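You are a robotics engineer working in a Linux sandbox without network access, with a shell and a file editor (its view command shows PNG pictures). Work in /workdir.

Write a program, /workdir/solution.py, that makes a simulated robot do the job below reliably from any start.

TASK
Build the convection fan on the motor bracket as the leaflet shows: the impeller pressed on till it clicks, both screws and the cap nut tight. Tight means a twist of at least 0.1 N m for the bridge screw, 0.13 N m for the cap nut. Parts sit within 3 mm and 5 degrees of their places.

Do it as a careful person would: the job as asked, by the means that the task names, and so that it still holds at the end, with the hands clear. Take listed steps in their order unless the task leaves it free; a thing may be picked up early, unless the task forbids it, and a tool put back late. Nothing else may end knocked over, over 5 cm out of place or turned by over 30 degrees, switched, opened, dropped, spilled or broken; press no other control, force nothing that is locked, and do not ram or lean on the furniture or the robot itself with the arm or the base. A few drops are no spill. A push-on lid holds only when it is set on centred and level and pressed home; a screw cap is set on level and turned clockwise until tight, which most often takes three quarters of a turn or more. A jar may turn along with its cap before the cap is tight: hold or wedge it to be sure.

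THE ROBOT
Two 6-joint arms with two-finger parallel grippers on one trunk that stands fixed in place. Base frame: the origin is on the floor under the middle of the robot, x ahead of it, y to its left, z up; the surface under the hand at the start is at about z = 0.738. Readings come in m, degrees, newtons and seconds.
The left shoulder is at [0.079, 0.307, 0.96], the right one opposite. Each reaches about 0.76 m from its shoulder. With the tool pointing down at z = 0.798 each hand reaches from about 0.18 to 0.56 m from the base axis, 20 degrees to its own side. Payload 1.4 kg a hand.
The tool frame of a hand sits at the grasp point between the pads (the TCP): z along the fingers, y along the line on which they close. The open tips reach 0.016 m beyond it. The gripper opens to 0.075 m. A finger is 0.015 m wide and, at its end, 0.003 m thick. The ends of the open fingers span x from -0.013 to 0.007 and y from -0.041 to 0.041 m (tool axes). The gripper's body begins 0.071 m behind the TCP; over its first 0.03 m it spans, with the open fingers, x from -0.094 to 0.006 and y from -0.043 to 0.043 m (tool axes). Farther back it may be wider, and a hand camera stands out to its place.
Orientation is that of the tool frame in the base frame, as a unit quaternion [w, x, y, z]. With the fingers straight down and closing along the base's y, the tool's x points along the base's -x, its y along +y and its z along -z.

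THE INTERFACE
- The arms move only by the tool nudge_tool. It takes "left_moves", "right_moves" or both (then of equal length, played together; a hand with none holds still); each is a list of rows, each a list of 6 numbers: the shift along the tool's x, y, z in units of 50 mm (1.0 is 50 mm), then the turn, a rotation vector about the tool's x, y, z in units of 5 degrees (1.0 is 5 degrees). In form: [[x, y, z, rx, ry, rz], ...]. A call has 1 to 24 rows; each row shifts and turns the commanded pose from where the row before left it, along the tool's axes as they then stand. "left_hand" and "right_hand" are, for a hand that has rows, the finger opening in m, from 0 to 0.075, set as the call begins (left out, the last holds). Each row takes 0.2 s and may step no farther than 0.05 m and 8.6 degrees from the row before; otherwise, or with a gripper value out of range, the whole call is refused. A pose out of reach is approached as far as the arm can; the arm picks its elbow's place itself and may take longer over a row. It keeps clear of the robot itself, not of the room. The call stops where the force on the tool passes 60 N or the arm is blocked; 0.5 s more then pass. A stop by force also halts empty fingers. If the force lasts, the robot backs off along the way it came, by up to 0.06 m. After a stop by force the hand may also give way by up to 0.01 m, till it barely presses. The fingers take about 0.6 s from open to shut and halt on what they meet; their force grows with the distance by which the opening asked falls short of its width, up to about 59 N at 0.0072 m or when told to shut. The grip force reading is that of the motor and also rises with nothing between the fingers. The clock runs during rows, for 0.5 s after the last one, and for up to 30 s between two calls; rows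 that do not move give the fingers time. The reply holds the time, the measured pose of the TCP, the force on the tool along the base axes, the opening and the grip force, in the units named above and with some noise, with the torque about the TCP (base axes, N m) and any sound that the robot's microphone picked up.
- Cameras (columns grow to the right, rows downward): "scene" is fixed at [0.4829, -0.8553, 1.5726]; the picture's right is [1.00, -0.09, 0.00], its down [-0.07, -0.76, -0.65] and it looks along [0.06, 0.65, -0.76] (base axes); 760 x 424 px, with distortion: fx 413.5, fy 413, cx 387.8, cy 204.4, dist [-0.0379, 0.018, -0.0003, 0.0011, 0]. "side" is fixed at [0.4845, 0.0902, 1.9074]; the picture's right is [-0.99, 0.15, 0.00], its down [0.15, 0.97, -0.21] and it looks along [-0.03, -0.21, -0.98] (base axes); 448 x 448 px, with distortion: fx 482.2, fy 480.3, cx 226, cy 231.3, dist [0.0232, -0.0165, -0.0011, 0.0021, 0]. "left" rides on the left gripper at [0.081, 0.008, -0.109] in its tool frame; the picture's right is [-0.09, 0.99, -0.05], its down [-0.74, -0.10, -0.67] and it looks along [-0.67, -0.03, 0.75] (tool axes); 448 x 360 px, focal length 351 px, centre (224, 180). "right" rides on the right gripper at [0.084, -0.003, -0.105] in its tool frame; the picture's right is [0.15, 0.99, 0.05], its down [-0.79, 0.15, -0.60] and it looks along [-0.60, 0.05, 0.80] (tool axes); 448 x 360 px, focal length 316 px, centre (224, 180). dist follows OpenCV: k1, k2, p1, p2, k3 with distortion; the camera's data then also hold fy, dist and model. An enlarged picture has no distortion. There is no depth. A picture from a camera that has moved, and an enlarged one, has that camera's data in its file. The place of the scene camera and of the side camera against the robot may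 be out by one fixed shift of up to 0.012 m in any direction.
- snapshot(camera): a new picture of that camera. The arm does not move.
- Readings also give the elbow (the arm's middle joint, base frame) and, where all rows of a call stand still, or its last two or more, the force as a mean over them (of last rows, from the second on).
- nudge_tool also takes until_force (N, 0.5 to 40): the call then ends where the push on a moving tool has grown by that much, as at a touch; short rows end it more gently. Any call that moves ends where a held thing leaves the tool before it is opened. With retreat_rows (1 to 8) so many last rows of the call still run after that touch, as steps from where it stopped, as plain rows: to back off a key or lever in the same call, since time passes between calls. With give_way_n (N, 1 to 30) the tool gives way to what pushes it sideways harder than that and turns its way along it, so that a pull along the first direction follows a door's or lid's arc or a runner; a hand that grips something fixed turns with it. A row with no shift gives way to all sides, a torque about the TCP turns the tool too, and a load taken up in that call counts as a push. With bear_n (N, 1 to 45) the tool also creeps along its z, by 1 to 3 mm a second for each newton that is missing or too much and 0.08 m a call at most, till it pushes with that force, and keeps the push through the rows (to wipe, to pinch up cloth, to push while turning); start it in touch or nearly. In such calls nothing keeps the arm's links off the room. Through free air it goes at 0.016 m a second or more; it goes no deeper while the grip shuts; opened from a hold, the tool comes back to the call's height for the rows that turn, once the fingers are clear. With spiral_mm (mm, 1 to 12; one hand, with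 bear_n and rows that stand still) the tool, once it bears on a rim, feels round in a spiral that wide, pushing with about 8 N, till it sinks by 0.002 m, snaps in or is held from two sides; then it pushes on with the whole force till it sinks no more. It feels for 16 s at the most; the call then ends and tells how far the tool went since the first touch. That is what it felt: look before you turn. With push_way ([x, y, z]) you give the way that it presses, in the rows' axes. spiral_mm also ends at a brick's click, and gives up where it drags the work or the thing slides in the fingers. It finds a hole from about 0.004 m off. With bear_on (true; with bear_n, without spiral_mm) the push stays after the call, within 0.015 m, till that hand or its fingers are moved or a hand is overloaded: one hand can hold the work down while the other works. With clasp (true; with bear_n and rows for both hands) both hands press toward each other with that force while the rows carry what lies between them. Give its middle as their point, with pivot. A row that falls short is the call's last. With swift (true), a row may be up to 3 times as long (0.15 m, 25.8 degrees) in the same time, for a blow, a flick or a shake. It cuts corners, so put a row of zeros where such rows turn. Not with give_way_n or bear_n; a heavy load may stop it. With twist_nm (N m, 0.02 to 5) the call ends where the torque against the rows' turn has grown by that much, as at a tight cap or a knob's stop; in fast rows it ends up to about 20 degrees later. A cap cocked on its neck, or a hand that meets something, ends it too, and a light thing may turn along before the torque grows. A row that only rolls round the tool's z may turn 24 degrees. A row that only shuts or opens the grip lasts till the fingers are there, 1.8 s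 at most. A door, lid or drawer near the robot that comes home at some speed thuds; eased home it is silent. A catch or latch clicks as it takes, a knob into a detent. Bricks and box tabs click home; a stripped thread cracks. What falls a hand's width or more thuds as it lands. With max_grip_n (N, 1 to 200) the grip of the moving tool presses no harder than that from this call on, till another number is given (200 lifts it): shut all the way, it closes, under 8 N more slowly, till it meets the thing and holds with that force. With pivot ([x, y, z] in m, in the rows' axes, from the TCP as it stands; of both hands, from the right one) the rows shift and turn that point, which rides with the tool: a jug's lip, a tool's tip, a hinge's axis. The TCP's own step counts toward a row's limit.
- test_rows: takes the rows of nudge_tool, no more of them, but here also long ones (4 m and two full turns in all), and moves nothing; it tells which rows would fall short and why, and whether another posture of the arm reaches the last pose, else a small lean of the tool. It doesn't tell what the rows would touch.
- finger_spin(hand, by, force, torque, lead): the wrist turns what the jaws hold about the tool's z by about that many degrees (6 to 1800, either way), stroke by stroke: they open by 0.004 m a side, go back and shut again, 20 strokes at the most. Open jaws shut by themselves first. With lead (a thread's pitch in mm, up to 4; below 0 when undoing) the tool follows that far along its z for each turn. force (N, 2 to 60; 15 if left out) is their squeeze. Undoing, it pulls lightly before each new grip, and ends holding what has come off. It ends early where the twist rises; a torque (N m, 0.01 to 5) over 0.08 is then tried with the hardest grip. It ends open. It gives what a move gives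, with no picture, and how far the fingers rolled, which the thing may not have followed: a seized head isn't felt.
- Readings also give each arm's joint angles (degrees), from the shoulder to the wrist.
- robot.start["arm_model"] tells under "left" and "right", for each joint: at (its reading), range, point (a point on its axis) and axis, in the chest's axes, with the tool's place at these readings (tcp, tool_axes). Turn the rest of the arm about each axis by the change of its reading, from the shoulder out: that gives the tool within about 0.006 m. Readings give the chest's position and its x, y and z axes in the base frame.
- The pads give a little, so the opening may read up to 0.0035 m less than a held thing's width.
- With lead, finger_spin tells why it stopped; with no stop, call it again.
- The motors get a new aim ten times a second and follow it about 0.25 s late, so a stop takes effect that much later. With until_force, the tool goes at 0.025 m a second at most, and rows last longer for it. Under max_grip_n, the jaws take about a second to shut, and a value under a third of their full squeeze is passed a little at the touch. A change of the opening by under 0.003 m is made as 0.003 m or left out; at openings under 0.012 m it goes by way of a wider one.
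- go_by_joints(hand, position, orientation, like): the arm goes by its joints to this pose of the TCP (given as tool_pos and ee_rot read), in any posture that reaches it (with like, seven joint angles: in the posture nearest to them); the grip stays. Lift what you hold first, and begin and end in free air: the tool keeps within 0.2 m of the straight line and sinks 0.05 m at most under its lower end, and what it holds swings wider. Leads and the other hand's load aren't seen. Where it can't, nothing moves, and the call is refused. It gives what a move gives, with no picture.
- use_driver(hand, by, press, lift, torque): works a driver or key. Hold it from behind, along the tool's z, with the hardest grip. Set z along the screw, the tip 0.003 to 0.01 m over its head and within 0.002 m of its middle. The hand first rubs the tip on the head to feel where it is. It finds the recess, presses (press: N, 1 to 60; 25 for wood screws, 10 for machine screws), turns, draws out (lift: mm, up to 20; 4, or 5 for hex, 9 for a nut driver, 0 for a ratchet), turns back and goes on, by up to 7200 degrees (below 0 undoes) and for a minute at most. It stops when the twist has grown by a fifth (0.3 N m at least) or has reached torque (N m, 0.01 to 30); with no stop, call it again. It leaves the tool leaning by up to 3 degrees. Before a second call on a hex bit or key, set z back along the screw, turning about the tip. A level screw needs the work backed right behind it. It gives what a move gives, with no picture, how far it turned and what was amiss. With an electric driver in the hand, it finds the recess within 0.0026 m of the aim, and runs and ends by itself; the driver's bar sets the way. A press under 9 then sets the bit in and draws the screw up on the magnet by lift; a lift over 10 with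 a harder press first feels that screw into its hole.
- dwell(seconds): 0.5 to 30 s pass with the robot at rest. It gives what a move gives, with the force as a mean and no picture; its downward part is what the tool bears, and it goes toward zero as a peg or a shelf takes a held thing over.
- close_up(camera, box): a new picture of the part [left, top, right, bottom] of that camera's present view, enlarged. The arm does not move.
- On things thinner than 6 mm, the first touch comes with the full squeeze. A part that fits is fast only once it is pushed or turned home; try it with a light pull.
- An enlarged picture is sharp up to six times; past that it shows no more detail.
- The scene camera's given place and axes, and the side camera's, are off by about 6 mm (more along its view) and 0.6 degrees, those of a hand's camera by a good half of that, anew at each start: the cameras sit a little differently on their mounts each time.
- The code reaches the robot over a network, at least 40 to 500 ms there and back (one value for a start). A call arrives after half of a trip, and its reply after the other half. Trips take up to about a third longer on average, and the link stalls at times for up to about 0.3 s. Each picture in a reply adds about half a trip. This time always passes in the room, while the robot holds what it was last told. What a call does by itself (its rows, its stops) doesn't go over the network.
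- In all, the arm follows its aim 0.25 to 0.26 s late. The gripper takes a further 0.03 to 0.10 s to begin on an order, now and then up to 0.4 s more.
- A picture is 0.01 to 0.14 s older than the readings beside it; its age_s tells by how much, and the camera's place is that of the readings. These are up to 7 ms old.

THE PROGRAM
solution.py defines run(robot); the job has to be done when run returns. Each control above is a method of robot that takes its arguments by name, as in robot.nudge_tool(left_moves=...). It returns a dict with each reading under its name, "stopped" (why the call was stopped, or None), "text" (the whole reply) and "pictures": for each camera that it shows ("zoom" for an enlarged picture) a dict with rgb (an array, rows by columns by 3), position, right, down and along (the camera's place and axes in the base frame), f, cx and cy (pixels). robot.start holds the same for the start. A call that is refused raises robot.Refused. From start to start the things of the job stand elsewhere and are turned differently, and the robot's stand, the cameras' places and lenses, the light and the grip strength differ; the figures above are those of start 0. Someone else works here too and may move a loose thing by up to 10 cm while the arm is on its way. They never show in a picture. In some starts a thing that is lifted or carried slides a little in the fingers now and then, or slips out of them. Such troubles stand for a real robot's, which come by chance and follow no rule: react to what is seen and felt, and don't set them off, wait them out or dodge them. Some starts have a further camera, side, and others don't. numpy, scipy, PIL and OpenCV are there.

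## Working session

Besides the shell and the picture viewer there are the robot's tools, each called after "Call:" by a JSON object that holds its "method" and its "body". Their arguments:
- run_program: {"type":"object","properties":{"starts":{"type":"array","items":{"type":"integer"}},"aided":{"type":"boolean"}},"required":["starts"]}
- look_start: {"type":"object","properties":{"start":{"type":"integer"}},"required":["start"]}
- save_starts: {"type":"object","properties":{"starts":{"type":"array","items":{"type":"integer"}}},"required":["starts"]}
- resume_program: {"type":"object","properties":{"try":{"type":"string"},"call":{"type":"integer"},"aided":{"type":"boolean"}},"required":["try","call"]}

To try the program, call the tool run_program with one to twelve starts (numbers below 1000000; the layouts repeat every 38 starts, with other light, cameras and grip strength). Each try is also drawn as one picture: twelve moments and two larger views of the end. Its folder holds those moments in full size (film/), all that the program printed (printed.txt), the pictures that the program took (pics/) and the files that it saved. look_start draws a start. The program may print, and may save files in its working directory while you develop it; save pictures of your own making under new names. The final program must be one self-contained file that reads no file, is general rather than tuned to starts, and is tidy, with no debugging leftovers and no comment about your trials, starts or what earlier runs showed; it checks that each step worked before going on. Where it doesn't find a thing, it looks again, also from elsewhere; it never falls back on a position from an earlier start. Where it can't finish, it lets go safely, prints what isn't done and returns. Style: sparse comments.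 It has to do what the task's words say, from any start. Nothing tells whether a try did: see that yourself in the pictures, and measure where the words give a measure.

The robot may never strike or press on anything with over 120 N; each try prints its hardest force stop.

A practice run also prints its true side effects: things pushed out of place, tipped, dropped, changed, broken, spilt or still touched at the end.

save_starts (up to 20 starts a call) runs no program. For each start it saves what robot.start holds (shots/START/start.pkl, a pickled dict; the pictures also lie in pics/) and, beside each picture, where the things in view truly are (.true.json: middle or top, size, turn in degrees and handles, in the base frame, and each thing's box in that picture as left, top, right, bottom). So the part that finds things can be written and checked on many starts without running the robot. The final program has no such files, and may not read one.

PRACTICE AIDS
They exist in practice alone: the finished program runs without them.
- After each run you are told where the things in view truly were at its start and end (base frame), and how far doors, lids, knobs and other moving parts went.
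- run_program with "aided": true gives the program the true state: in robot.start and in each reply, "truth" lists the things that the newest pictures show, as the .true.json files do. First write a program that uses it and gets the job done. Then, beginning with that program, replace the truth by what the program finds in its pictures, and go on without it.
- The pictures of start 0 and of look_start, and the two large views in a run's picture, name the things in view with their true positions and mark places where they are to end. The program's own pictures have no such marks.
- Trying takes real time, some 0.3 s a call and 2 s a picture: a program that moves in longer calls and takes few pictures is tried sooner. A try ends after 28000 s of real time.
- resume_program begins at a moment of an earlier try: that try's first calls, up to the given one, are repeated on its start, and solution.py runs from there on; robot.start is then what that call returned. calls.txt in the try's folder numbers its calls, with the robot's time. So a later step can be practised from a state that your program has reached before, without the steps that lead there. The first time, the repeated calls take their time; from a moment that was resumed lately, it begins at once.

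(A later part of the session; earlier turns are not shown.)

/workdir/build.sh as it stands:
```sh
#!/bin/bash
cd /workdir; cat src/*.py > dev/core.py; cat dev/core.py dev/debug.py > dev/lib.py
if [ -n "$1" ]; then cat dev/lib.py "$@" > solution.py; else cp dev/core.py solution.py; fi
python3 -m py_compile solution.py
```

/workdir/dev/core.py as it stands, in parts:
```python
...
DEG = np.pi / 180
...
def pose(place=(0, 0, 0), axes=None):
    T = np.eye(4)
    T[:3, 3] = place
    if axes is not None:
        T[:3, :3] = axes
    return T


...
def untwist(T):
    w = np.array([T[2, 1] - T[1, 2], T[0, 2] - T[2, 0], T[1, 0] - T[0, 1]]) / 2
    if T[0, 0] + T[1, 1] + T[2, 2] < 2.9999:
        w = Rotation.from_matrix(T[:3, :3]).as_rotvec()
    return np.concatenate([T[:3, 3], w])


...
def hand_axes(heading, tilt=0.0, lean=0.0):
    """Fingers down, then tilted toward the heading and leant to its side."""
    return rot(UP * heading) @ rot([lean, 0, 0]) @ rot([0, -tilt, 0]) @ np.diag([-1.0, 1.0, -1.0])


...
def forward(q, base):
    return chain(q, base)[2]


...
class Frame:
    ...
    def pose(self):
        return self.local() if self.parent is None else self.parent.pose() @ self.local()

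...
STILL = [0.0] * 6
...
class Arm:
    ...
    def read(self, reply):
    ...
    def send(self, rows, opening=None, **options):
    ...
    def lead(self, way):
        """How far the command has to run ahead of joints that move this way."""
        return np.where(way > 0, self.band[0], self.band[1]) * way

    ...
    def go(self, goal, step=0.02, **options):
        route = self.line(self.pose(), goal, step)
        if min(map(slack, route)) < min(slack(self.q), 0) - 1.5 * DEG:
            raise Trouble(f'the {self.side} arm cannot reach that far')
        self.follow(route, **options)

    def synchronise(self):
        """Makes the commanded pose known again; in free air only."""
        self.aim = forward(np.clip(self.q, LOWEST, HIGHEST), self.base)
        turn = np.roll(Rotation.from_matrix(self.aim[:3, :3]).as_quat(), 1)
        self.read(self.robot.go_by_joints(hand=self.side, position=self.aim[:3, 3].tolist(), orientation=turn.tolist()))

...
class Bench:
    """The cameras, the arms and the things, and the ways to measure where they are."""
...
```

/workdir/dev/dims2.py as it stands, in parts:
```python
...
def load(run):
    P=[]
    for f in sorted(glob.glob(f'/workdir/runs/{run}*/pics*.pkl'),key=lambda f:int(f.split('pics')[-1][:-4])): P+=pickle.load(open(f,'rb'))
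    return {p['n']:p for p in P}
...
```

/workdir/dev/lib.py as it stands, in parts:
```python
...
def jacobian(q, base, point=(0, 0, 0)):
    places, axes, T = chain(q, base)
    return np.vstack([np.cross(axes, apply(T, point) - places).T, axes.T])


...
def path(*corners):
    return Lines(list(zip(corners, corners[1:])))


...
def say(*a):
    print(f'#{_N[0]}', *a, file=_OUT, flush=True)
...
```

```bash
cd /workdir && cat $(ls -d runs/* | tail -1)/log.txt
```

```text
#3 first [1.52 1.69 2.05 1.68 1.32 1.39] [0.36 1.33 0.38 0.54 0.78 0.62] [ 1.17  0.59  6.65 -0.6  -1.51 -0.41]
#4 still [-0.   -0.    0.04 -0.    0.15 -0.06] [0.36 1.33 0.35 0.55 0.63 0.68] [ 1.36  1.09  6.84 -0.44 -1.56 -0.43]
#5 still [ 0. -0.  0. -0.  0.  0.] [0.36 1.33 0.35 0.55 0.63 0.68] [ 1.36  1.09  6.84 -0.44 -1.56 -0.43]
#6 still [ 0. -0.  0. -0.  0.  0.] [0.36 1.33 0.35 0.55 0.63 0.68] [ 1.36  1.09  6.84 -0.44 -1.56 -0.43]
#7 still [ 0. -0.  0. -0.  0.  0.] [0.36 1.33 0.35 0.55 0.63 0.68] [ 1.36  1.09  6.84 -0.44 -1.56 -0.43]
#8 still [ 0. -0.  0. -0.  0.  0.] [0.36 1.33 0.35 0.55 0.63 0.68] [ 1.36  1.09  6.84 -0.44 -1.56 -0.43]
#9 still24 [ 0. -0.  0. -0.  0.  0.] [0.36 1.33 0.35 0.55 0.63 0.68] [ 1.36  1.09  6.84 -0.44 -1.56 -0.43]
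#10 still24 [ 0. -0.  0. -0.  0.  0.] [0.36 1.33 0.35 0.55 0.63 0.68] [ 1.36  1.09  6.84 -0.44 -1.56 -0.43]
#11 step.5 [ 0.4   0.03  0.03 -0.04  0.47  0.43] [0.46 1.8  0.82 1.09 0.67 0.74] [ 1.63  1.72  7.68 -0.44 -2.1  -0.41]
#12 step.5 [0.72 0.88 0.82 0.75 0.67 0.67] [0.24 1.42 0.5  0.84 0.49 0.58] [ 1.88  0.66  6.77 -0.28 -1.8  -0.43]
#13 step.5 [ 0.12  0.14  0.08  0.29 -0.03  0.16] [0.62 1.77 0.91 1.04 1.02 0.92] [ 0.93  1.89  7.16 -0.7  -1.97 -0.5 ]
#14 step.5 [0.73 0.51 0.29 0.36 0.77 0.51] [0.39 1.77 1.13 1.19 0.75 0.92] [ 0.49  1.15  6.19 -0.41 -1.91 -0.67]
#15 step.5 [0.41 0.89 0.84 0.63 0.44 0.43] [0.48 1.38 0.78 1.06 0.81 0.98] [ 1.37  1.65  5.35 -0.43 -1.75 -0.67]
#16 step.5 [0.29 0.3  0.32 0.37 0.16 0.28] [0.69 1.58 0.96 1.19 1.15 1.21] [ 1.12  2.2   5.86 -0.68 -1.94 -0.77]
#17 step.5 [0.57 0.81 0.98 0.84 0.63 0.54] [0.62 1.27 0.48 0.84 1.02 1.16] [ 1.78  2.12  6.05 -0.54 -1.77 -0.77]
#18 step.5 [0.68 0.08 0.07 0.2  0.71 0.85] [0.43 1.69 0.9  1.15 0.81 0.81] [ 1.23  1.24  6.76 -0.38 -2.05 -0.56]
#19 step.5 [0.42 0.85 0.94 0.81 0.46 0.31] [0.52 1.33 0.46 0.84 0.86 1.01] [ 1.83  1.87  6.57 -0.36 -1.86 -0.69]
#20 step.5 [0.36 0.25 0.19 0.48 0.25 0.41] [0.65 1.58 0.77 0.87 1.1  1.1 ] [ 0.54  2.01  6.72 -0.56 -1.86 -0.71]
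#21 step.5+still [0.51 0.67 0.67 0.62 0.73 0.86] [0.64 1.41 0.59 0.75 0.88 0.73] [ 0.74  2.31  6.47 -0.44 -1.71 -0.32]
#22 step.5+still [0.53 0.45 0.21 0.47 0.59 0.46] [0.61 1.46 0.89 0.79 0.79 0.77] [-0.56  2.29  5.34 -0.33 -1.5  -0.36]
#23 step.5+still [0.49 0.38 0.38 0.19 0.36 0.46] [0.62 1.57 1.   1.08 0.93 0.81] [ 0.22  2.08  5.69 -0.4  -1.83 -0.43]
#24 step.5+still [0.7  0.54 0.53 0.66 0.62 0.48] [0.42 1.53 0.98 0.93 0.82 0.84] [-0.3   1.02  5.47 -0.27 -1.66 -0.63]
#25 step.5+still [0.3  0.36 0.27 0.15 0.53 0.57] [0.62 1.68 1.22 1.28 0.79 0.77] [-0.07  2.44  5.39 -0.22 -1.91 -0.35]
#26 step.5+still [0.62 0.64 0.78 0.78 0.67 0.37] [0.5  1.54 0.94 1.   0.61 0.89] [-0.02  2.21  5.65 -0.   -1.76 -0.54]
#27 step.5+still [0.5  0.65 0.65 0.62 0.36 0.51] [0.5  1.39 0.8  0.88 0.75 0.89] [ 0.14  1.8   5.42 -0.13 -1.66 -0.59]
#28 step.5+still [0.47 0.13 0.02 0.08 0.43 0.38] [0.52 1.76 1.28 1.3  0.82 1.  ] [-0.3   1.79  5.59 -0.07 -1.99 -0.69]
#29 12x.04 [0.33 0.71 0.91 0.82 0.52 0.73] [0.68 1.52 0.85 0.96 0.78 0.75] [ 0.07  2.84  6.11 -0.13 -1.83 -0.3 ]
#30 12x.04 [0.38 0.43 0.52 0.64 0.09 0.42] [0.78 1.57 0.8  0.8  1.18 0.82] [-0.31  2.34  6.64 -0.46 -1.84 -0.41]
#31 12x.04 [0.7  0.43 0.27 0.33 0.81 0.49] [0.55 1.63 1.02 0.95 0.85 0.8 ] [-0.66  1.71  5.94 -0.13 -1.79 -0.49]
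#32 12x.04 [0.08 0.67 0.81 0.65 0.08 0.06] [0.96 1.43 0.67 0.77 1.25 1.23] [-0.04  3.7   6.46 -0.31 -1.88 -0.63]
#33 12x.04 [0.43 0.67 0.5  0.59 0.51 0.28] [1.01 1.25 0.65 0.67 1.21 1.42] [-0.51  4.19  5.32 -0.22 -1.64 -0.75]
#34 12x.04 [0.44 0.19 0.38 0.49 0.51 0.24] [1.05 1.54 0.75 0.66 1.18 1.66] [-1.01  4.65  6.6  -0.02 -1.86 -0.91]
#35 step.04 [ 0.02  0.06 -0.   -0.01  0.05  0.01] [1.07 1.52 0.79 0.7  1.16 1.7 ] [-1.06  4.83  6.31  0.01 -1.85 -0.92]
#36 step.04 [ 0. -0.  0. -0.  0.  0.] [1.12 1.56 0.82 0.74 1.21 1.74] [-1.08  5.04  6.38 -0.   -1.9  -0.93]
#37 step.04 [ 0. -0.  0. -0.  0.  0.] [1.15 1.6  0.87 0.79 1.25 1.78] [-1.11  5.2   6.45 -0.01 -1.95 -0.94]
#38 step.04 [ 0. -0.  0. -0.  0.  0.] [1.19 1.64 0.91 0.82 1.28 1.82] [-1.16  5.37  6.57 -0.02 -2.01 -0.95]
#39 step.04 [ 0.11  0.03  0.01 -0.04  0.02  0.1 ] [1.12 1.65 0.94 0.9  1.3  1.76] [-0.91  4.83  6.54 -0.05 -2.06 -0.97]
#40 step.04 [ 0. -0.  0. -0.  0.  0.] [1.16 1.69 0.98 0.94 1.35 1.8 ] [-0.96  5.    6.65 -0.06 -2.11 -0.99]
#41 step.04 [0.14 0.45 0.6  0.57 0.07 0.16] [1.06 1.28 0.42 0.41 1.32 1.68] [-0.5   4.37  6.6  -0.15 -1.73 -0.98]
#42 step.04 [-0.    0.11  0.04 -0.01  0.01 -0.01] [1.1  1.21 0.42 0.46 1.35 1.72] [-0.35  4.62  6.16 -0.16 -1.71 -0.99]
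#43 step.04 [-0.01  0.05 -0.03 -0.03  0.   -0.01] [1.16 1.21 0.48 0.53 1.39 1.78] [-0.4   4.94  5.88 -0.17 -1.73 -1.  ]
#44 step.04 [ 0. -0.  0. -0.  0.  0.] [1.19 1.24 0.52 0.57 1.42 1.82] [-0.43  5.1   5.95 -0.18 -1.78 -1.01]
#45 step.04 [ 0. -0.  0. -0.  0.  0.] [1.23 1.28 0.56 0.6  1.46 1.86] [-0.48  5.27  6.07 -0.19 -1.83 -1.02]
#46 step.04 [ 0. -0.  0. -0.  0.  0.] [1.27 1.33 0.61 0.65 1.5  1.9 ] [-0.51  5.43  6.14 -0.2  -1.88 -1.03]
#47 step.04 [ 0.14 -0.03 -0.01  0.01  0.04  0.11] [1.17 1.39 0.66 0.68 1.51 1.82] [-0.54  4.69  6.31 -0.22 -1.92 -1.07]
#48 step.04 [ 0.01 -0.   -0.   -0.    0.01  0.05] [1.2  1.44 0.7  0.72 1.54 1.81] [-0.58  4.76  6.42 -0.24 -1.97 -1.04]
#49 step.04 [ 0. -0.  0. -0.  0.  0.] [1.24 1.48 0.74 0.77 1.58 1.85] [-0.61  4.93  6.49 -0.25 -2.02 -1.06]
#50 step.04 [ 0. -0.  0. -0.  0.  0.] [1.28 1.52 0.78 0.8  1.62 1.9 ] [-0.66  5.15  6.6  -0.26 -2.07 -1.07]
#51 tiny [ 0. -0.  0. -0.  0.  0.] [1.28 1.52 0.78 0.8  1.62 1.9 ] [-0.66  5.15  6.6  -0.26 -2.07 -1.07]
#52 tiny [ 0. -0.  0. -0.  0.  0.] [1.28 1.52 0.78 0.8  1.62 1.9 ] [-0.66  5.15  6.6  -0.26 -2.07 -1.07]
#53 tiny [ 0.14  0.02  0.   -0.02  0.07  0.12] [1.14 1.5  0.78 0.82 1.55 1.78] [-0.47  4.35  6.51 -0.24 -2.05 -1.08]
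#54 tiny [ 0. -0.  0. -0.  0.  0.] [1.14 1.5  0.78 0.82 1.55 1.78] [-0.47  4.35  6.51 -0.24 -2.05 -1.08]
#55 tiny [-0.01  0.    0.   -0.    0.   -0.01] [1.16 1.5  0.77 0.82 1.55 1.79] [-0.47  4.45  6.51 -0.24 -2.05 -1.07]
#56 tiny [ 0.01 -0.   -0.    0.   -0.    0.01] [1.14 1.5  0.78 0.82 1.55 1.78] [-0.47  4.35  6.51 -0.24 -2.05 -1.08]
#56 real 42.236406564712524 cpu 0.499316514
```

```bash
cd /workdir && cat > /tmp/f.py <<'E'
import sys; sys.path.insert(0,'/workdir/dev')
from lib import *
import pickle
np.set_printoptions(precision=3)
C=pickle.load(open('/workdir/runs/017_start5/log.pkl','rb'))[0]
for n,name,kw,r in C[9:]:
    if n in range(11,15) or n>27: print(n,np.array(kw['right_moves'][0]),r['right_tool_pos'],r['right_ee_rot'],np.array(r['right_joint angles'])[[0,1,3,4,5,6]],r['right_elbow'],r['t'])
E
python3 /tmp/f.py
```

```text
11 [-0.003  0.044 -0.02   0.072 -0.107  0.007] [0.4373, -0.2934, 0.9311] [0.105, 0.007, 0.994, -0.013] [ 1.6 22.3 88.  57.7 91.8  2.1] [0.18, -0.2969, 1.204] 20.8
12 [-0.003  0.044 -0.021  0.069 -0.109  0.008] [0.437, -0.2901, 0.933] [0.112, 0.007, 0.994, -0.017] [ 2.3 21.4 88.9 57.  92.5  2.8] [0.176, -0.2948, 1.2061] 21.8
13 [-0.003  0.044 -0.021  0.068 -0.109  0.009] [0.4379, -0.2891, 0.9336] [0.115, 0.007, 0.993, -0.016] [ 2.4 21.3 89.  56.7 92.5  3. ] [0.176, -0.2948, 1.2061] 22.6
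14 [-0.002  0.044 -0.022  0.066 -0.112  0.011] [0.4382, -0.2861, 0.9356] [0.12, 0.006, 0.993, -0.021] [ 3.1 20.8 89.3 56.3 93.3  3.5] [0.1729, -0.2941, 1.2069] 23.5
28 [-0.001  0.041 -0.027  0.038 -0.125  0.028] [0.4357, -0.2557, 0.9507] [0.192, 0.019, 0.98, -0.054] [ 10.   13.8  96.1  49.4 100.2  10.4] [0.1419, -0.2861, 1.216] 48.4
29 [-0.     0.004 -0.002  0.003 -0.01   0.002] [0.435, -0.2546, 0.9512] [0.198, 0.024, 0.978, -0.056] [ 10.3  13.   97.   48.6 100.7  11.1] [0.1381, -0.286, 1.2171] 51.5
30 [-0.     0.003 -0.002  0.003 -0.01   0.003] [0.435, -0.252, 0.9517] [0.204, 0.025, 0.977, -0.054] [ 10.7  12.6  97.5  48.  100.8  11.5] [0.1359, -0.2862, 1.218] 54.5
31 [ 0.     0.003 -0.003  0.003 -0.01   0.002] [0.4349, -0.2493, 0.9535] [0.209, 0.025, 0.976, -0.058] [ 11.4  12.2  97.8  47.6 101.6  12. ] [0.1341, -0.2848, 1.2179] 57.6
32 [-0.     0.003 -0.002  0.003 -0.01   0.002] [0.4339, -0.2492, 0.954] [0.214, 0.025, 0.975, -0.057] [ 11.5  11.5  98.6  47.  101.7  12.1] [0.1309, -0.2859, 1.2191] 60.7
33 [ 0.     0.003 -0.002  0.003 -0.01   0.002] [0.4339, -0.2476, 0.9562] [0.221, 0.026, 0.973, -0.059] [ 11.9  10.8  99.1  46.4 102.2  12.3] [0.1281, -0.286, 1.2188] 63.7
34 [-0.     0.003 -0.002  0.002 -0.01   0.003] [0.434, -0.246, 0.956] [0.225, 0.025, 0.972, -0.061] [ 12.4  10.7  99.5  45.9 102.7  12.6] [0.1268, -0.2851, 1.2191] 66.8
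35 [ 0.     0.003 -0.003  0.002 -0.01   0.003] [0.434, -0.246, 0.9564] [0.225, 0.025, 0.972, -0.061] [ 12.4  10.6  99.5  45.9 102.8  12.6] [0.1269, -0.285, 1.22] 67.7
36 [ 0.     0.004 -0.002  0.002 -0.01   0.002] [0.434, -0.246, 0.9564] [0.225, 0.025, 0.972, -0.061] [ 12.4  10.6  99.5  45.9 102.8  12.6] [0.1269, -0.285, 1.22] 68.5
37 [ 0.     0.003 -0.002  0.002 -0.011  0.003] [0.434, -0.246, 0.9564] [0.225, 0.025, 0.972, -0.061] [ 12.4  10.6  99.5  45.9 102.8  12.6] [0.1269, -0.285, 1.22] 69.4
38 [ 0.     0.003 -0.003  0.002 -0.01   0.003] [0.434, -0.246, 0.9564] [0.225, 0.025, 0.972, -0.061] [ 12.4  10.6  99.5  45.9 102.8  12.6] [0.1269, -0.285, 1.22] 70.2
39 [ 0.     0.003 -0.002  0.002 -0.01   0.003] [0.4337, -0.2453, 0.9565] [0.225, 0.025, 0.972, -0.061] [ 12.5  10.6  99.5  45.9 102.8  12.7] [0.127, -0.2849, 1.2189] 71.1
40 [ 0.     0.003 -0.003  0.002 -0.011  0.003] [0.4337, -0.2453, 0.9565] [0.225, 0.025, 0.972, -0.061] [ 12.5  10.6  99.5  45.9 102.8  12.7] [0.127, -0.2849, 1.2189] 72.0
41 [ 0.     0.003 -0.002  0.002 -0.01   0.003] [0.4332, -0.2445, 0.9566] [0.229, 0.026, 0.971, -0.06] [ 12.6  10.1 100.1  45.4 102.9  12.8] [0.1249, -0.2851, 1.2199] 72.8
42 [-0.     0.003 -0.002  0.002 -0.01   0.003] [0.433, -0.2446, 0.9571] [0.23, 0.026, 0.971, -0.06] [ 12.6  10.  100.1  45.4 102.9  12.8] [0.1241, -0.2858, 1.22] 73.7
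43 [-0.     0.004 -0.003  0.002 -0.011  0.003] [0.433, -0.2447, 0.9575] [0.23, 0.026, 0.971, -0.06] [ 12.6  10.  100.1  45.4 102.9  12.8] [0.1241, -0.2858, 1.22] 74.6
44 [-0.     0.003 -0.002  0.002 -0.01   0.003] [0.433, -0.2447, 0.9575] [0.23, 0.026, 0.971, -0.06] [ 12.6  10.  100.1  45.4 102.9  12.8] [0.1241, -0.2858, 1.22] 75.4
45 [-0.     0.003 -0.003  0.002 -0.01   0.003] [0.433, -0.2447, 0.9575] [0.23, 0.026, 0.971, -0.06] [ 12.6  10.  100.1  45.4 102.9  12.8] [0.1241, -0.2858, 1.22] 76.3
46 [-0.     0.003 -0.002  0.002 -0.011  0.003] [0.433, -0.2447, 0.9575] [0.23, 0.026, 0.971, -0.06] [ 12.6  10.  100.1  45.4 102.9  12.8] [0.1241, -0.2858, 1.22] 77.2
47 [-0.     0.003 -0.002  0.002 -0.01   0.003] [0.433, -0.2438, 0.9574] [0.23, 0.026, 0.971, -0.06] [ 12.8  10.  100.1  45.4 102.9  12.9] [0.1241, -0.285, 1.22] 78.0
48 [-0.     0.003 -0.003  0.002 -0.011  0.003] [0.433, -0.2437, 0.9574] [0.23, 0.026, 0.971, -0.06] [ 12.8  10.  100.1  45.4 102.9  13. ] [0.1241, -0.285, 1.22] 78.9
49 [-0.     0.003 -0.002  0.002 -0.01   0.003] [0.433, -0.2437, 0.9574] [0.23, 0.026, 0.971, -0.06] [ 12.8  10.  100.1  45.4 102.9  13. ] [0.1241, -0.285, 1.22] 79.8
50 [-0.     0.004 -0.003  0.002 -0.01   0.003] [0.433, -0.2437, 0.9574] [0.23, 0.026, 0.971, -0.06] [ 12.8  10.  100.1  45.4 102.9  13. ] [0.1241, -0.285, 1.22] 80.7
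51 [0.001 0.001 0.001 0.001 0.001 0.001] [0.433, -0.2437, 0.9574] [0.23, 0.026, 0.971, -0.06] [ 12.8  10.  100.1  45.4 102.9  13. ] [0.1241, -0.285, 1.22] 81.5
52 [-0.001 -0.001 -0.001 -0.001 -0.001 -0.001] [0.433, -0.2437, 0.9574] [0.23, 0.026, 0.971, -0.06] [ 12.8  10.  100.1  45.4 102.9  13. ] [0.1241, -0.285, 1.22] 82.4
53 [0.001 0.001 0.001 0.001 0.001 0.001] [0.4328, -0.2429, 0.9575] [0.23, 0.026, 0.971, -0.06] [ 12.9  10.  100.1  45.4 103.   13.1] [0.1241, -0.285, 1.22] 83.2
54 [-0.001 -0.001 -0.001 -0.001 -0.001 -0.001] [0.4328, -0.2429, 0.9575] [0.23, 0.026, 0.971, -0.06] [ 12.9  10.  100.1  45.4 103.   13.1] [0.1241, -0.285, 1.22] 84.1
55 [0.001 0.001 0.001 0.001 0.001 0.001] [0.4328, -0.243, 0.9575] [0.23, 0.026, 0.971, -0.06] [ 12.9  10.  100.1  45.4 103.   13.1] [0.1241, -0.285, 1.22] 85.0
56 [-0.001 -0.001 -0.001 -0.001 -0.001 -0.001] [0.4328, -0.2429, 0.9575] [0.23, 0.026, 0.971, -0.06] [ 12.9  10.  100.1  45.4 103.   13.1] [0.1241, -0.285, 1.22] 85.8
```

```bash
cd /workdir && cat > dev/e9.py <<'E'
def main(robot):
    B=Bench(robot); L,A=B.arms; A.synchronise()
    A.go(pose([.44,-.38,.93],hand_axes(0,0)),.04)
    def st(): T=forward(A.q,A.base); return np.r_[np.array(A.reply['right_tool_pos'])*1e3,untwist(pose((0,0,0),T[:3,:3]@hand_axes(0).T))[3:]/DEG]
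    def series(tag,row,n,ax,reps=1):
        S=[st()]
        for k in range(n):
            r=np.array(row)/[50,50,50,5,5,5]; A.send([r.tolist()]*reps+[STILL]*2); S.append(st())
        d=np.diff(S,axis=0); say(tag,d[:,ax],'sum',d.sum(0),'sd',d.std(0))
    series('pre',[0,10,0,0,0,0],2,1)
    series('y5',[0,5,0,0,0,0],12,1)
    series('y1.2',[0,1.2,0,0,0,0],20,1)
    series('y.5',[0,.5,0,0,0,0],20,1)
    series('y.2',[0,.2,0,0,0,0],24,1)
    series('y.2x10',[0,.2,0,0,0,0],12,1,10)
    series('pre',[0,0,0,0,-3,0],2,4)
    series('ry1',[0,0,0,0,-1,0],10,4)
    series('ry.1',[0,0,0,0,-.1,0],24,4)
    say(robot.test_rows(right_moves=[[0,0,0,0,0,0],[-8,0,0,0,0,0]])['text'])
    A.synchronise(); A.go(pose([.44,-.3,.93],hand_axes(0,10*DEG)),.04)
    way=np.array([1,-1,1,-1,1,1.]); c=A.q+A.lead(way)+way*1.5*DEG
    for k,s in enumerate([0]+[.5]*8+[.05]*14):
        c=c+way*s*DEG; q=A.q.copy(); T=forward(c,A.base); t0=_time.time()
        A.read(robot.go_by_joints(hand='right',position=T[:3,3].tolist(),orientation=np.roll(Rotation.from_matrix(T[:3,:3]).as_quat(),1).tolist()))
        say('gbj',s,(A.q-q)*way/DEG,(c-A.q)*way/DEG,A.reply['t'],round(_time.time()-t0,1))
E
./build.sh dev/e9.py
```

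```text
(no output)
```

Call:
{"method": "run_program", "body": {"starts": [5], "aided": true}}

```text
start 5: the program ran to its end; ended at 207 s after 154 calls; force stops 0; side effects: none; picture: runs/018_start5/film.png
truly, at the start (base frame, m): motor bracket middle [0.524, -0.02, 0.769], turned 173.0 degrees; long spacer middle [0.329, -0.099, 0.748], turned 17.0 degrees; short spacer middle [0.455, 0.245, 0.746], turned 118.0 degrees; long spacer middle [0.382, 0.024, 0.748], turned 166.0 degrees; short spacer middle [0.56, -0.202, 0.746], turned 73.0 degrees; motor rotor middle [0.316, 0.03, 0.8], turned -81.0 degrees; motor stator middle [0.454, 0.412, 0.755], turned -13.0 degrees; thrust bush middle [0.49, 0.216, 0.745], turned -61.0 degrees; bearing bridge middle [0.383, -0.191, 0.745], turned 10.0 degrees; cooling disc middle [0.378, -0.078, 0.746], turned -90.0 degrees; shaft collar middle [0.385, -0.151, 0.746], turned -99.0 degrees; fiber washer middle [0.367, -0.326, 0.754], turned -105.0 degrees; bridge screw middle [0.468, 0.128, 0.744], turned 74.0 degrees; bridge screw middle [0.505, 0.288, 0.744], turned 56.0 degrees; fan impeller middle [0.553, -0.325, 0.749], turned 155.0 degrees; cap nut middle [0.473, -0.167, 0.749], turned -172.0 degrees
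truly, at the end (base frame, m): motor bracket middle [0.524, -0.02, 0.769], turned 173.0 degrees; long spacer middle [0.329, -0.099, 0.748], turned 17.0 degrees; short spacer middle [0.455, 0.245, 0.746], turned 118.0 degrees; long spacer middle [0.382, 0.024, 0.748], turned 166.0 degrees; short spacer middle [0.56, -0.202, 0.746], turned 73.0 degrees; motor rotor middle [0.316, 0.03, 0.8], turned -81.0 degrees; motor stator middle [0.454, 0.412, 0.755], turned -13.0 degrees; thrust bush middle [0.49, 0.216, 0.745], turned -61.0 degrees; bearing bridge middle [0.383, -0.191, 0.745], turned 10.0 degrees; cooling disc middle [0.378, -0.078, 0.746], turned -90.0 degrees; shaft collar middle [0.385, -0.151, 0.746], turned -99.0 degrees; fiber washer middle [0.367, -0.326, 0.754], turned -105.0 degrees; bridge screw middle [0.468, 0.128, 0.744], turned 74.0 degrees; bridge screw middle [0.505, 0.288, 0.744], turned 56.0 degrees; fan impeller middle [0.553, -0.325, 0.749], turned 155.0 degrees; cap nut middle [0.473, -0.167, 0.749], turned -172.0 degrees
```

```bash
cd /workdir && cat $(ls -d runs/* | tail -1)/log.txt | cut -c1-420
```

```text
#4 pre [7.2 9.3] sum [ 3.5  16.5   0.3   0.05 -0.14  1.14] sd [0.05 1.05 0.05 0.02 0.03 0.32]
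#16 y5 [3.6 6.3 4.4 5.1 4.8 5.4 4.1 5.9 5.  4.8 5.2 4.6] sum [-3.8  59.2  -8.3   0.21  2.07 -0.14] sd [0.57 0.71 0.52 0.05 0.14 0.08]
#36 y1.2 [1.1 1.6 1.2 1.4 1.4 0.  1.6 1.3 1.2 0.3 2.1 1.  1.3 1.1 1.5 2.6 0.8 0.7 1.  1.3] sum [-1.1  24.5  -0.5  -0.    0.14 -0.  ] sd [0.16 0.55 0.18 0.01 0.03 0.03]
#56 y.5 [0.  0.9 1.1 0.  0.  1.3 0.  0.  1.  1.  0.  1.3 0.  0.  0.6 0.6 0.8 0.1 0.7 0. ] sum [-0.4   9.4   0.   -0.03 -0.04  0.1 ] sd [0.1  0.49 0.14 0.01 0.03 0.02]
#80 y.2 [0.7 0.  0.  0.9 0.  0.  0.  0.  0.  0.7 0.  0.7 0.  0.  0.  0.6 0.  0.1 0.2 0.  0.1 0.  0.  0.8] sum [-0.4   4.8   0.1  -0.    0.02 -0.09] sd [0.11 0.31 0.05 0.   0.02 0.02]
#92 y.2x10 [2.3 2.1 1.5 1.7 2.8 2.4 1.1 1.7 1.4 2.1 2.5 2.4] sum [ 0.4  24.    2.   -0.01 -0.61  0.07] sd [0.63 0.49 0.43 0.03 0.14 0.02]
#94 pre [-1.71 -3.1 ] sum [ 1.4   1.2  -5.7   0.07 -4.81 -0.2 ] sd [0.6  0.6  3.35 0.09 0.7  0.03]
#104 ry1 [-0.99 -0.54 -1.66 -0.99 -0.7  -0.87 -1.1  -1.02 -0.99 -1.08] sum [ 0.6   0.    0.2  -0.   -9.95  0.15] sd [0.84 0.44 0.39 0.15 0.28 0.07]
#128 ry.1 [-0.   -0.34  0.    0.    0.   -0.35 -0.04  0.   -0.47  0.    0.    0.    0.    0.   -0.25  0.    0.   -0.53  0.    0.03 -0.26  0.    0.    0.  ] sum [ 0.2   0.3   0.1  -0.17 -2.21 -0.03] sd [0.38 0.15 0.3  0.06 0.17 0.05]
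#129   REPLY test_rows None ['right hand would fall short: row 2 (row 2: joint 4 at its end (1 is at the shoulder); short by 0.272 m and 0.0 degrees; no clear posture reaches the last pose from here)']
#129 right hand would fall short: row 2 (row 2: joint 4 at its end (1 is at the shoulder); short by 0.272 m and 0.0 degrees; no clear posture reaches the last pose from here)
#132 gbj 0 [1.39 1.4  1.85 1.19 1.01 0.81] [0.48 1.62 0.57 1.21 1.09 1.21] 188.3 0.4
#133 gbj 0.5 [ 0.43  0.29 -0.02  0.55  0.83  0.96] [0.55 1.82 1.08 1.15 0.76 0.75] 189.1 0.4
#134 gbj 0.5 [0.51 0.78 0.75 0.59 0.33 0.59] [0.55 1.54 0.84 1.06 0.92 0.66] 190.0 0.3
#135 gbj 0.5 [0.71 0.38 0.52 0.57 0.69 0.51] [0.33 1.66 0.82 0.99 0.73 0.65] 190.9 0.4
#136 gbj 0.5 [0.23 0.44 0.18 0.35 0.23 0.3 ] [0.61 1.72 1.14 1.14 1.01 0.86] 191.8 0.8
#137 gbj 0.5 [0.69 0.56 0.7  0.47 0.83 0.54] [0.42 1.66 0.95 1.17 0.68 0.82] 192.6 0.4
#138 gbj 0.5 [0.32 0.38 0.32 0.43 0.17 0.45] [0.6  1.78 1.12 1.23 1.   0.87] 193.5 0.3
#139 gbj 0.5 [0.47 0.81 0.76 0.78 0.41 0.39] [0.63 1.47 0.87 0.95 1.09 0.98] 194.4 0.4
#140 gbj 0.5 [0.63 0.   0.03 0.11 0.66 0.52] [0.49 1.97 1.34 1.34 0.93 0.96] 195.2 0.6
#141 gbj 0.05 [-0.01  0.33  0.3   0.3   0.13 -0.03] [0.56 1.69 1.09 1.09 0.85 1.03] 196.1 0.5
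#142 gbj 0.05 [ 0. -0.  0. -0.  0.  0.] [0.61 1.74 1.14 1.14 0.9  1.08] 197.0 0.4
#143 gbj 0.05 [0.07 0.2  0.4  0.41 0.19 0.13] [0.59 1.59 0.79 0.79 0.76 1.01] 197.8 0.4
#144 gbj 0.05 [ 0.    0.08 -0.02  0.02  0.02  0.04] [0.64 1.56 0.86 0.82 0.8  1.01] 198.7 0.4
#145 gbj 0.05 [ 0. -0.  0. -0.  0.  0.] [0.69 1.61 0.91 0.87 0.85 1.06] 199.6 0.4
#146 gbj 0.05 [ 0.29 -0.01  0.01 -0.01  0.08  0.14] [0.45 1.66 0.94 0.92 0.82 0.98] 200.4 0.4
#147 gbj 0.05 [ 0.   -0.   -0.   -0.    0.01  0.05] [0.5  1.71 0.99 0.97 0.86 0.98] 201.3 0.5
#148 gbj 0.05 [ 0. -0.  0. -0.  0.  0.] [0.55 1.76 1.04 1.02 0.91 1.03] 202.2 0.8
#149 gbj 0.05 [0.07 0.21 0.11 0.15 0.06 0.13] [0.53 1.6  0.98 0.92 0.9  0.95] 203.0 0.4
#150 gbj 0.05 [ 0.01 -0.02 -0.02  0.02  0.06 -0.  ] [0.57 1.67 1.05 0.95 0.9  1.  ] 203.9 0.4
#151 gbj 0.05 [ 0. -0.  0. -0.  0.  0.] [0.62 1.72 1.1  1.   0.95 1.05] 204.8 0.4
#152 gbj 0.05 [0.16 0.05 0.17 0.1  0.08 0.13] [0.51 1.72 0.99 0.95 0.92 0.97] 205.6 0.4
#153 gbj 0.05 [-0.   -0.01 -0.01  0.01  0.   -0.  ] [0.56 1.78 1.05 0.99 0.97 1.03] 206.5 0.4
#154 gbj 0.05 [0.09 0.18 0.11 0.23 0.08 0.14] [0.53 1.65 0.99 0.81 0.93 0.94] 207.3 0.4
#154 real 92.62340831756592 cpu 0.645177399
```

```bash
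cd /workdir && cat > /tmp/f.py <<'E'
import sys; sys.path.insert(0,'/workdir/dev')
from lib import *
import pickle
loads=lambda q:-jacobian(q,np.zeros(3),(-0.04,0,-0.12))[2]/.3
R=[]
for s in (0,3,5):
    D=pickle.load(open(f'/workdir/runs/016_start{s}/fr.pkl','rb'))
    for side in ('right','left'):
        d=[x for x in D if x[0]==side]; L=np.array([x[5] for x in d]).reshape(-1,4,6)/DEG; W=np.array([x[4] for x in d]).reshape(-1,4,6); Q=np.array([x[3] for x in d])[::4]
        R.append(((L[:,0]-L[:,1:].mean(1))/2*W[:,0],(L[:,0]+L[:,1:].mean(1))/2,np.array([loads(q) for q in Q])))
band,bias,ld=[np.vstack([r[i] for r in R]) for i in range(3)]
for j in range(1,6):
    p=np.polyfit(abs(ld[:,j]),band[:,j],1); p2=np.polyfit(ld[:,j],bias[:,j],1)
    print(j,ld[:,j].min().round(2),ld[:,j].max().round(2),'band',p,(band[:,j]-np.polyval(p,abs(ld[:,j]))).std().round(2),'bias',p2,(bias[:,j]-np.polyval(p2,ld[:,j])).std().round(2))
E
python3 /tmp/f.py
```

```text
1 0.74 1.6 band [ 1.17 -0.09] 0.1 bias [-0.28  0.21] 0.17
2 0.77 0.98 band [0.61 0.32] 0.15 bias [ 0.2  -0.49] 0.26
3 -0.03 0.15 band [1.03 0.7 ] 0.13 bias [0.03 0.04] 0.18
4 -0.05 0.07 band [2.42 0.69] 0.08 bias [-2.12 -0.04] 0.09
5 -0.0 0.0 band [9.80e+14 7.09e-01] 0.1 bias [-4.58e+14  1.85e-02] 0.1
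```

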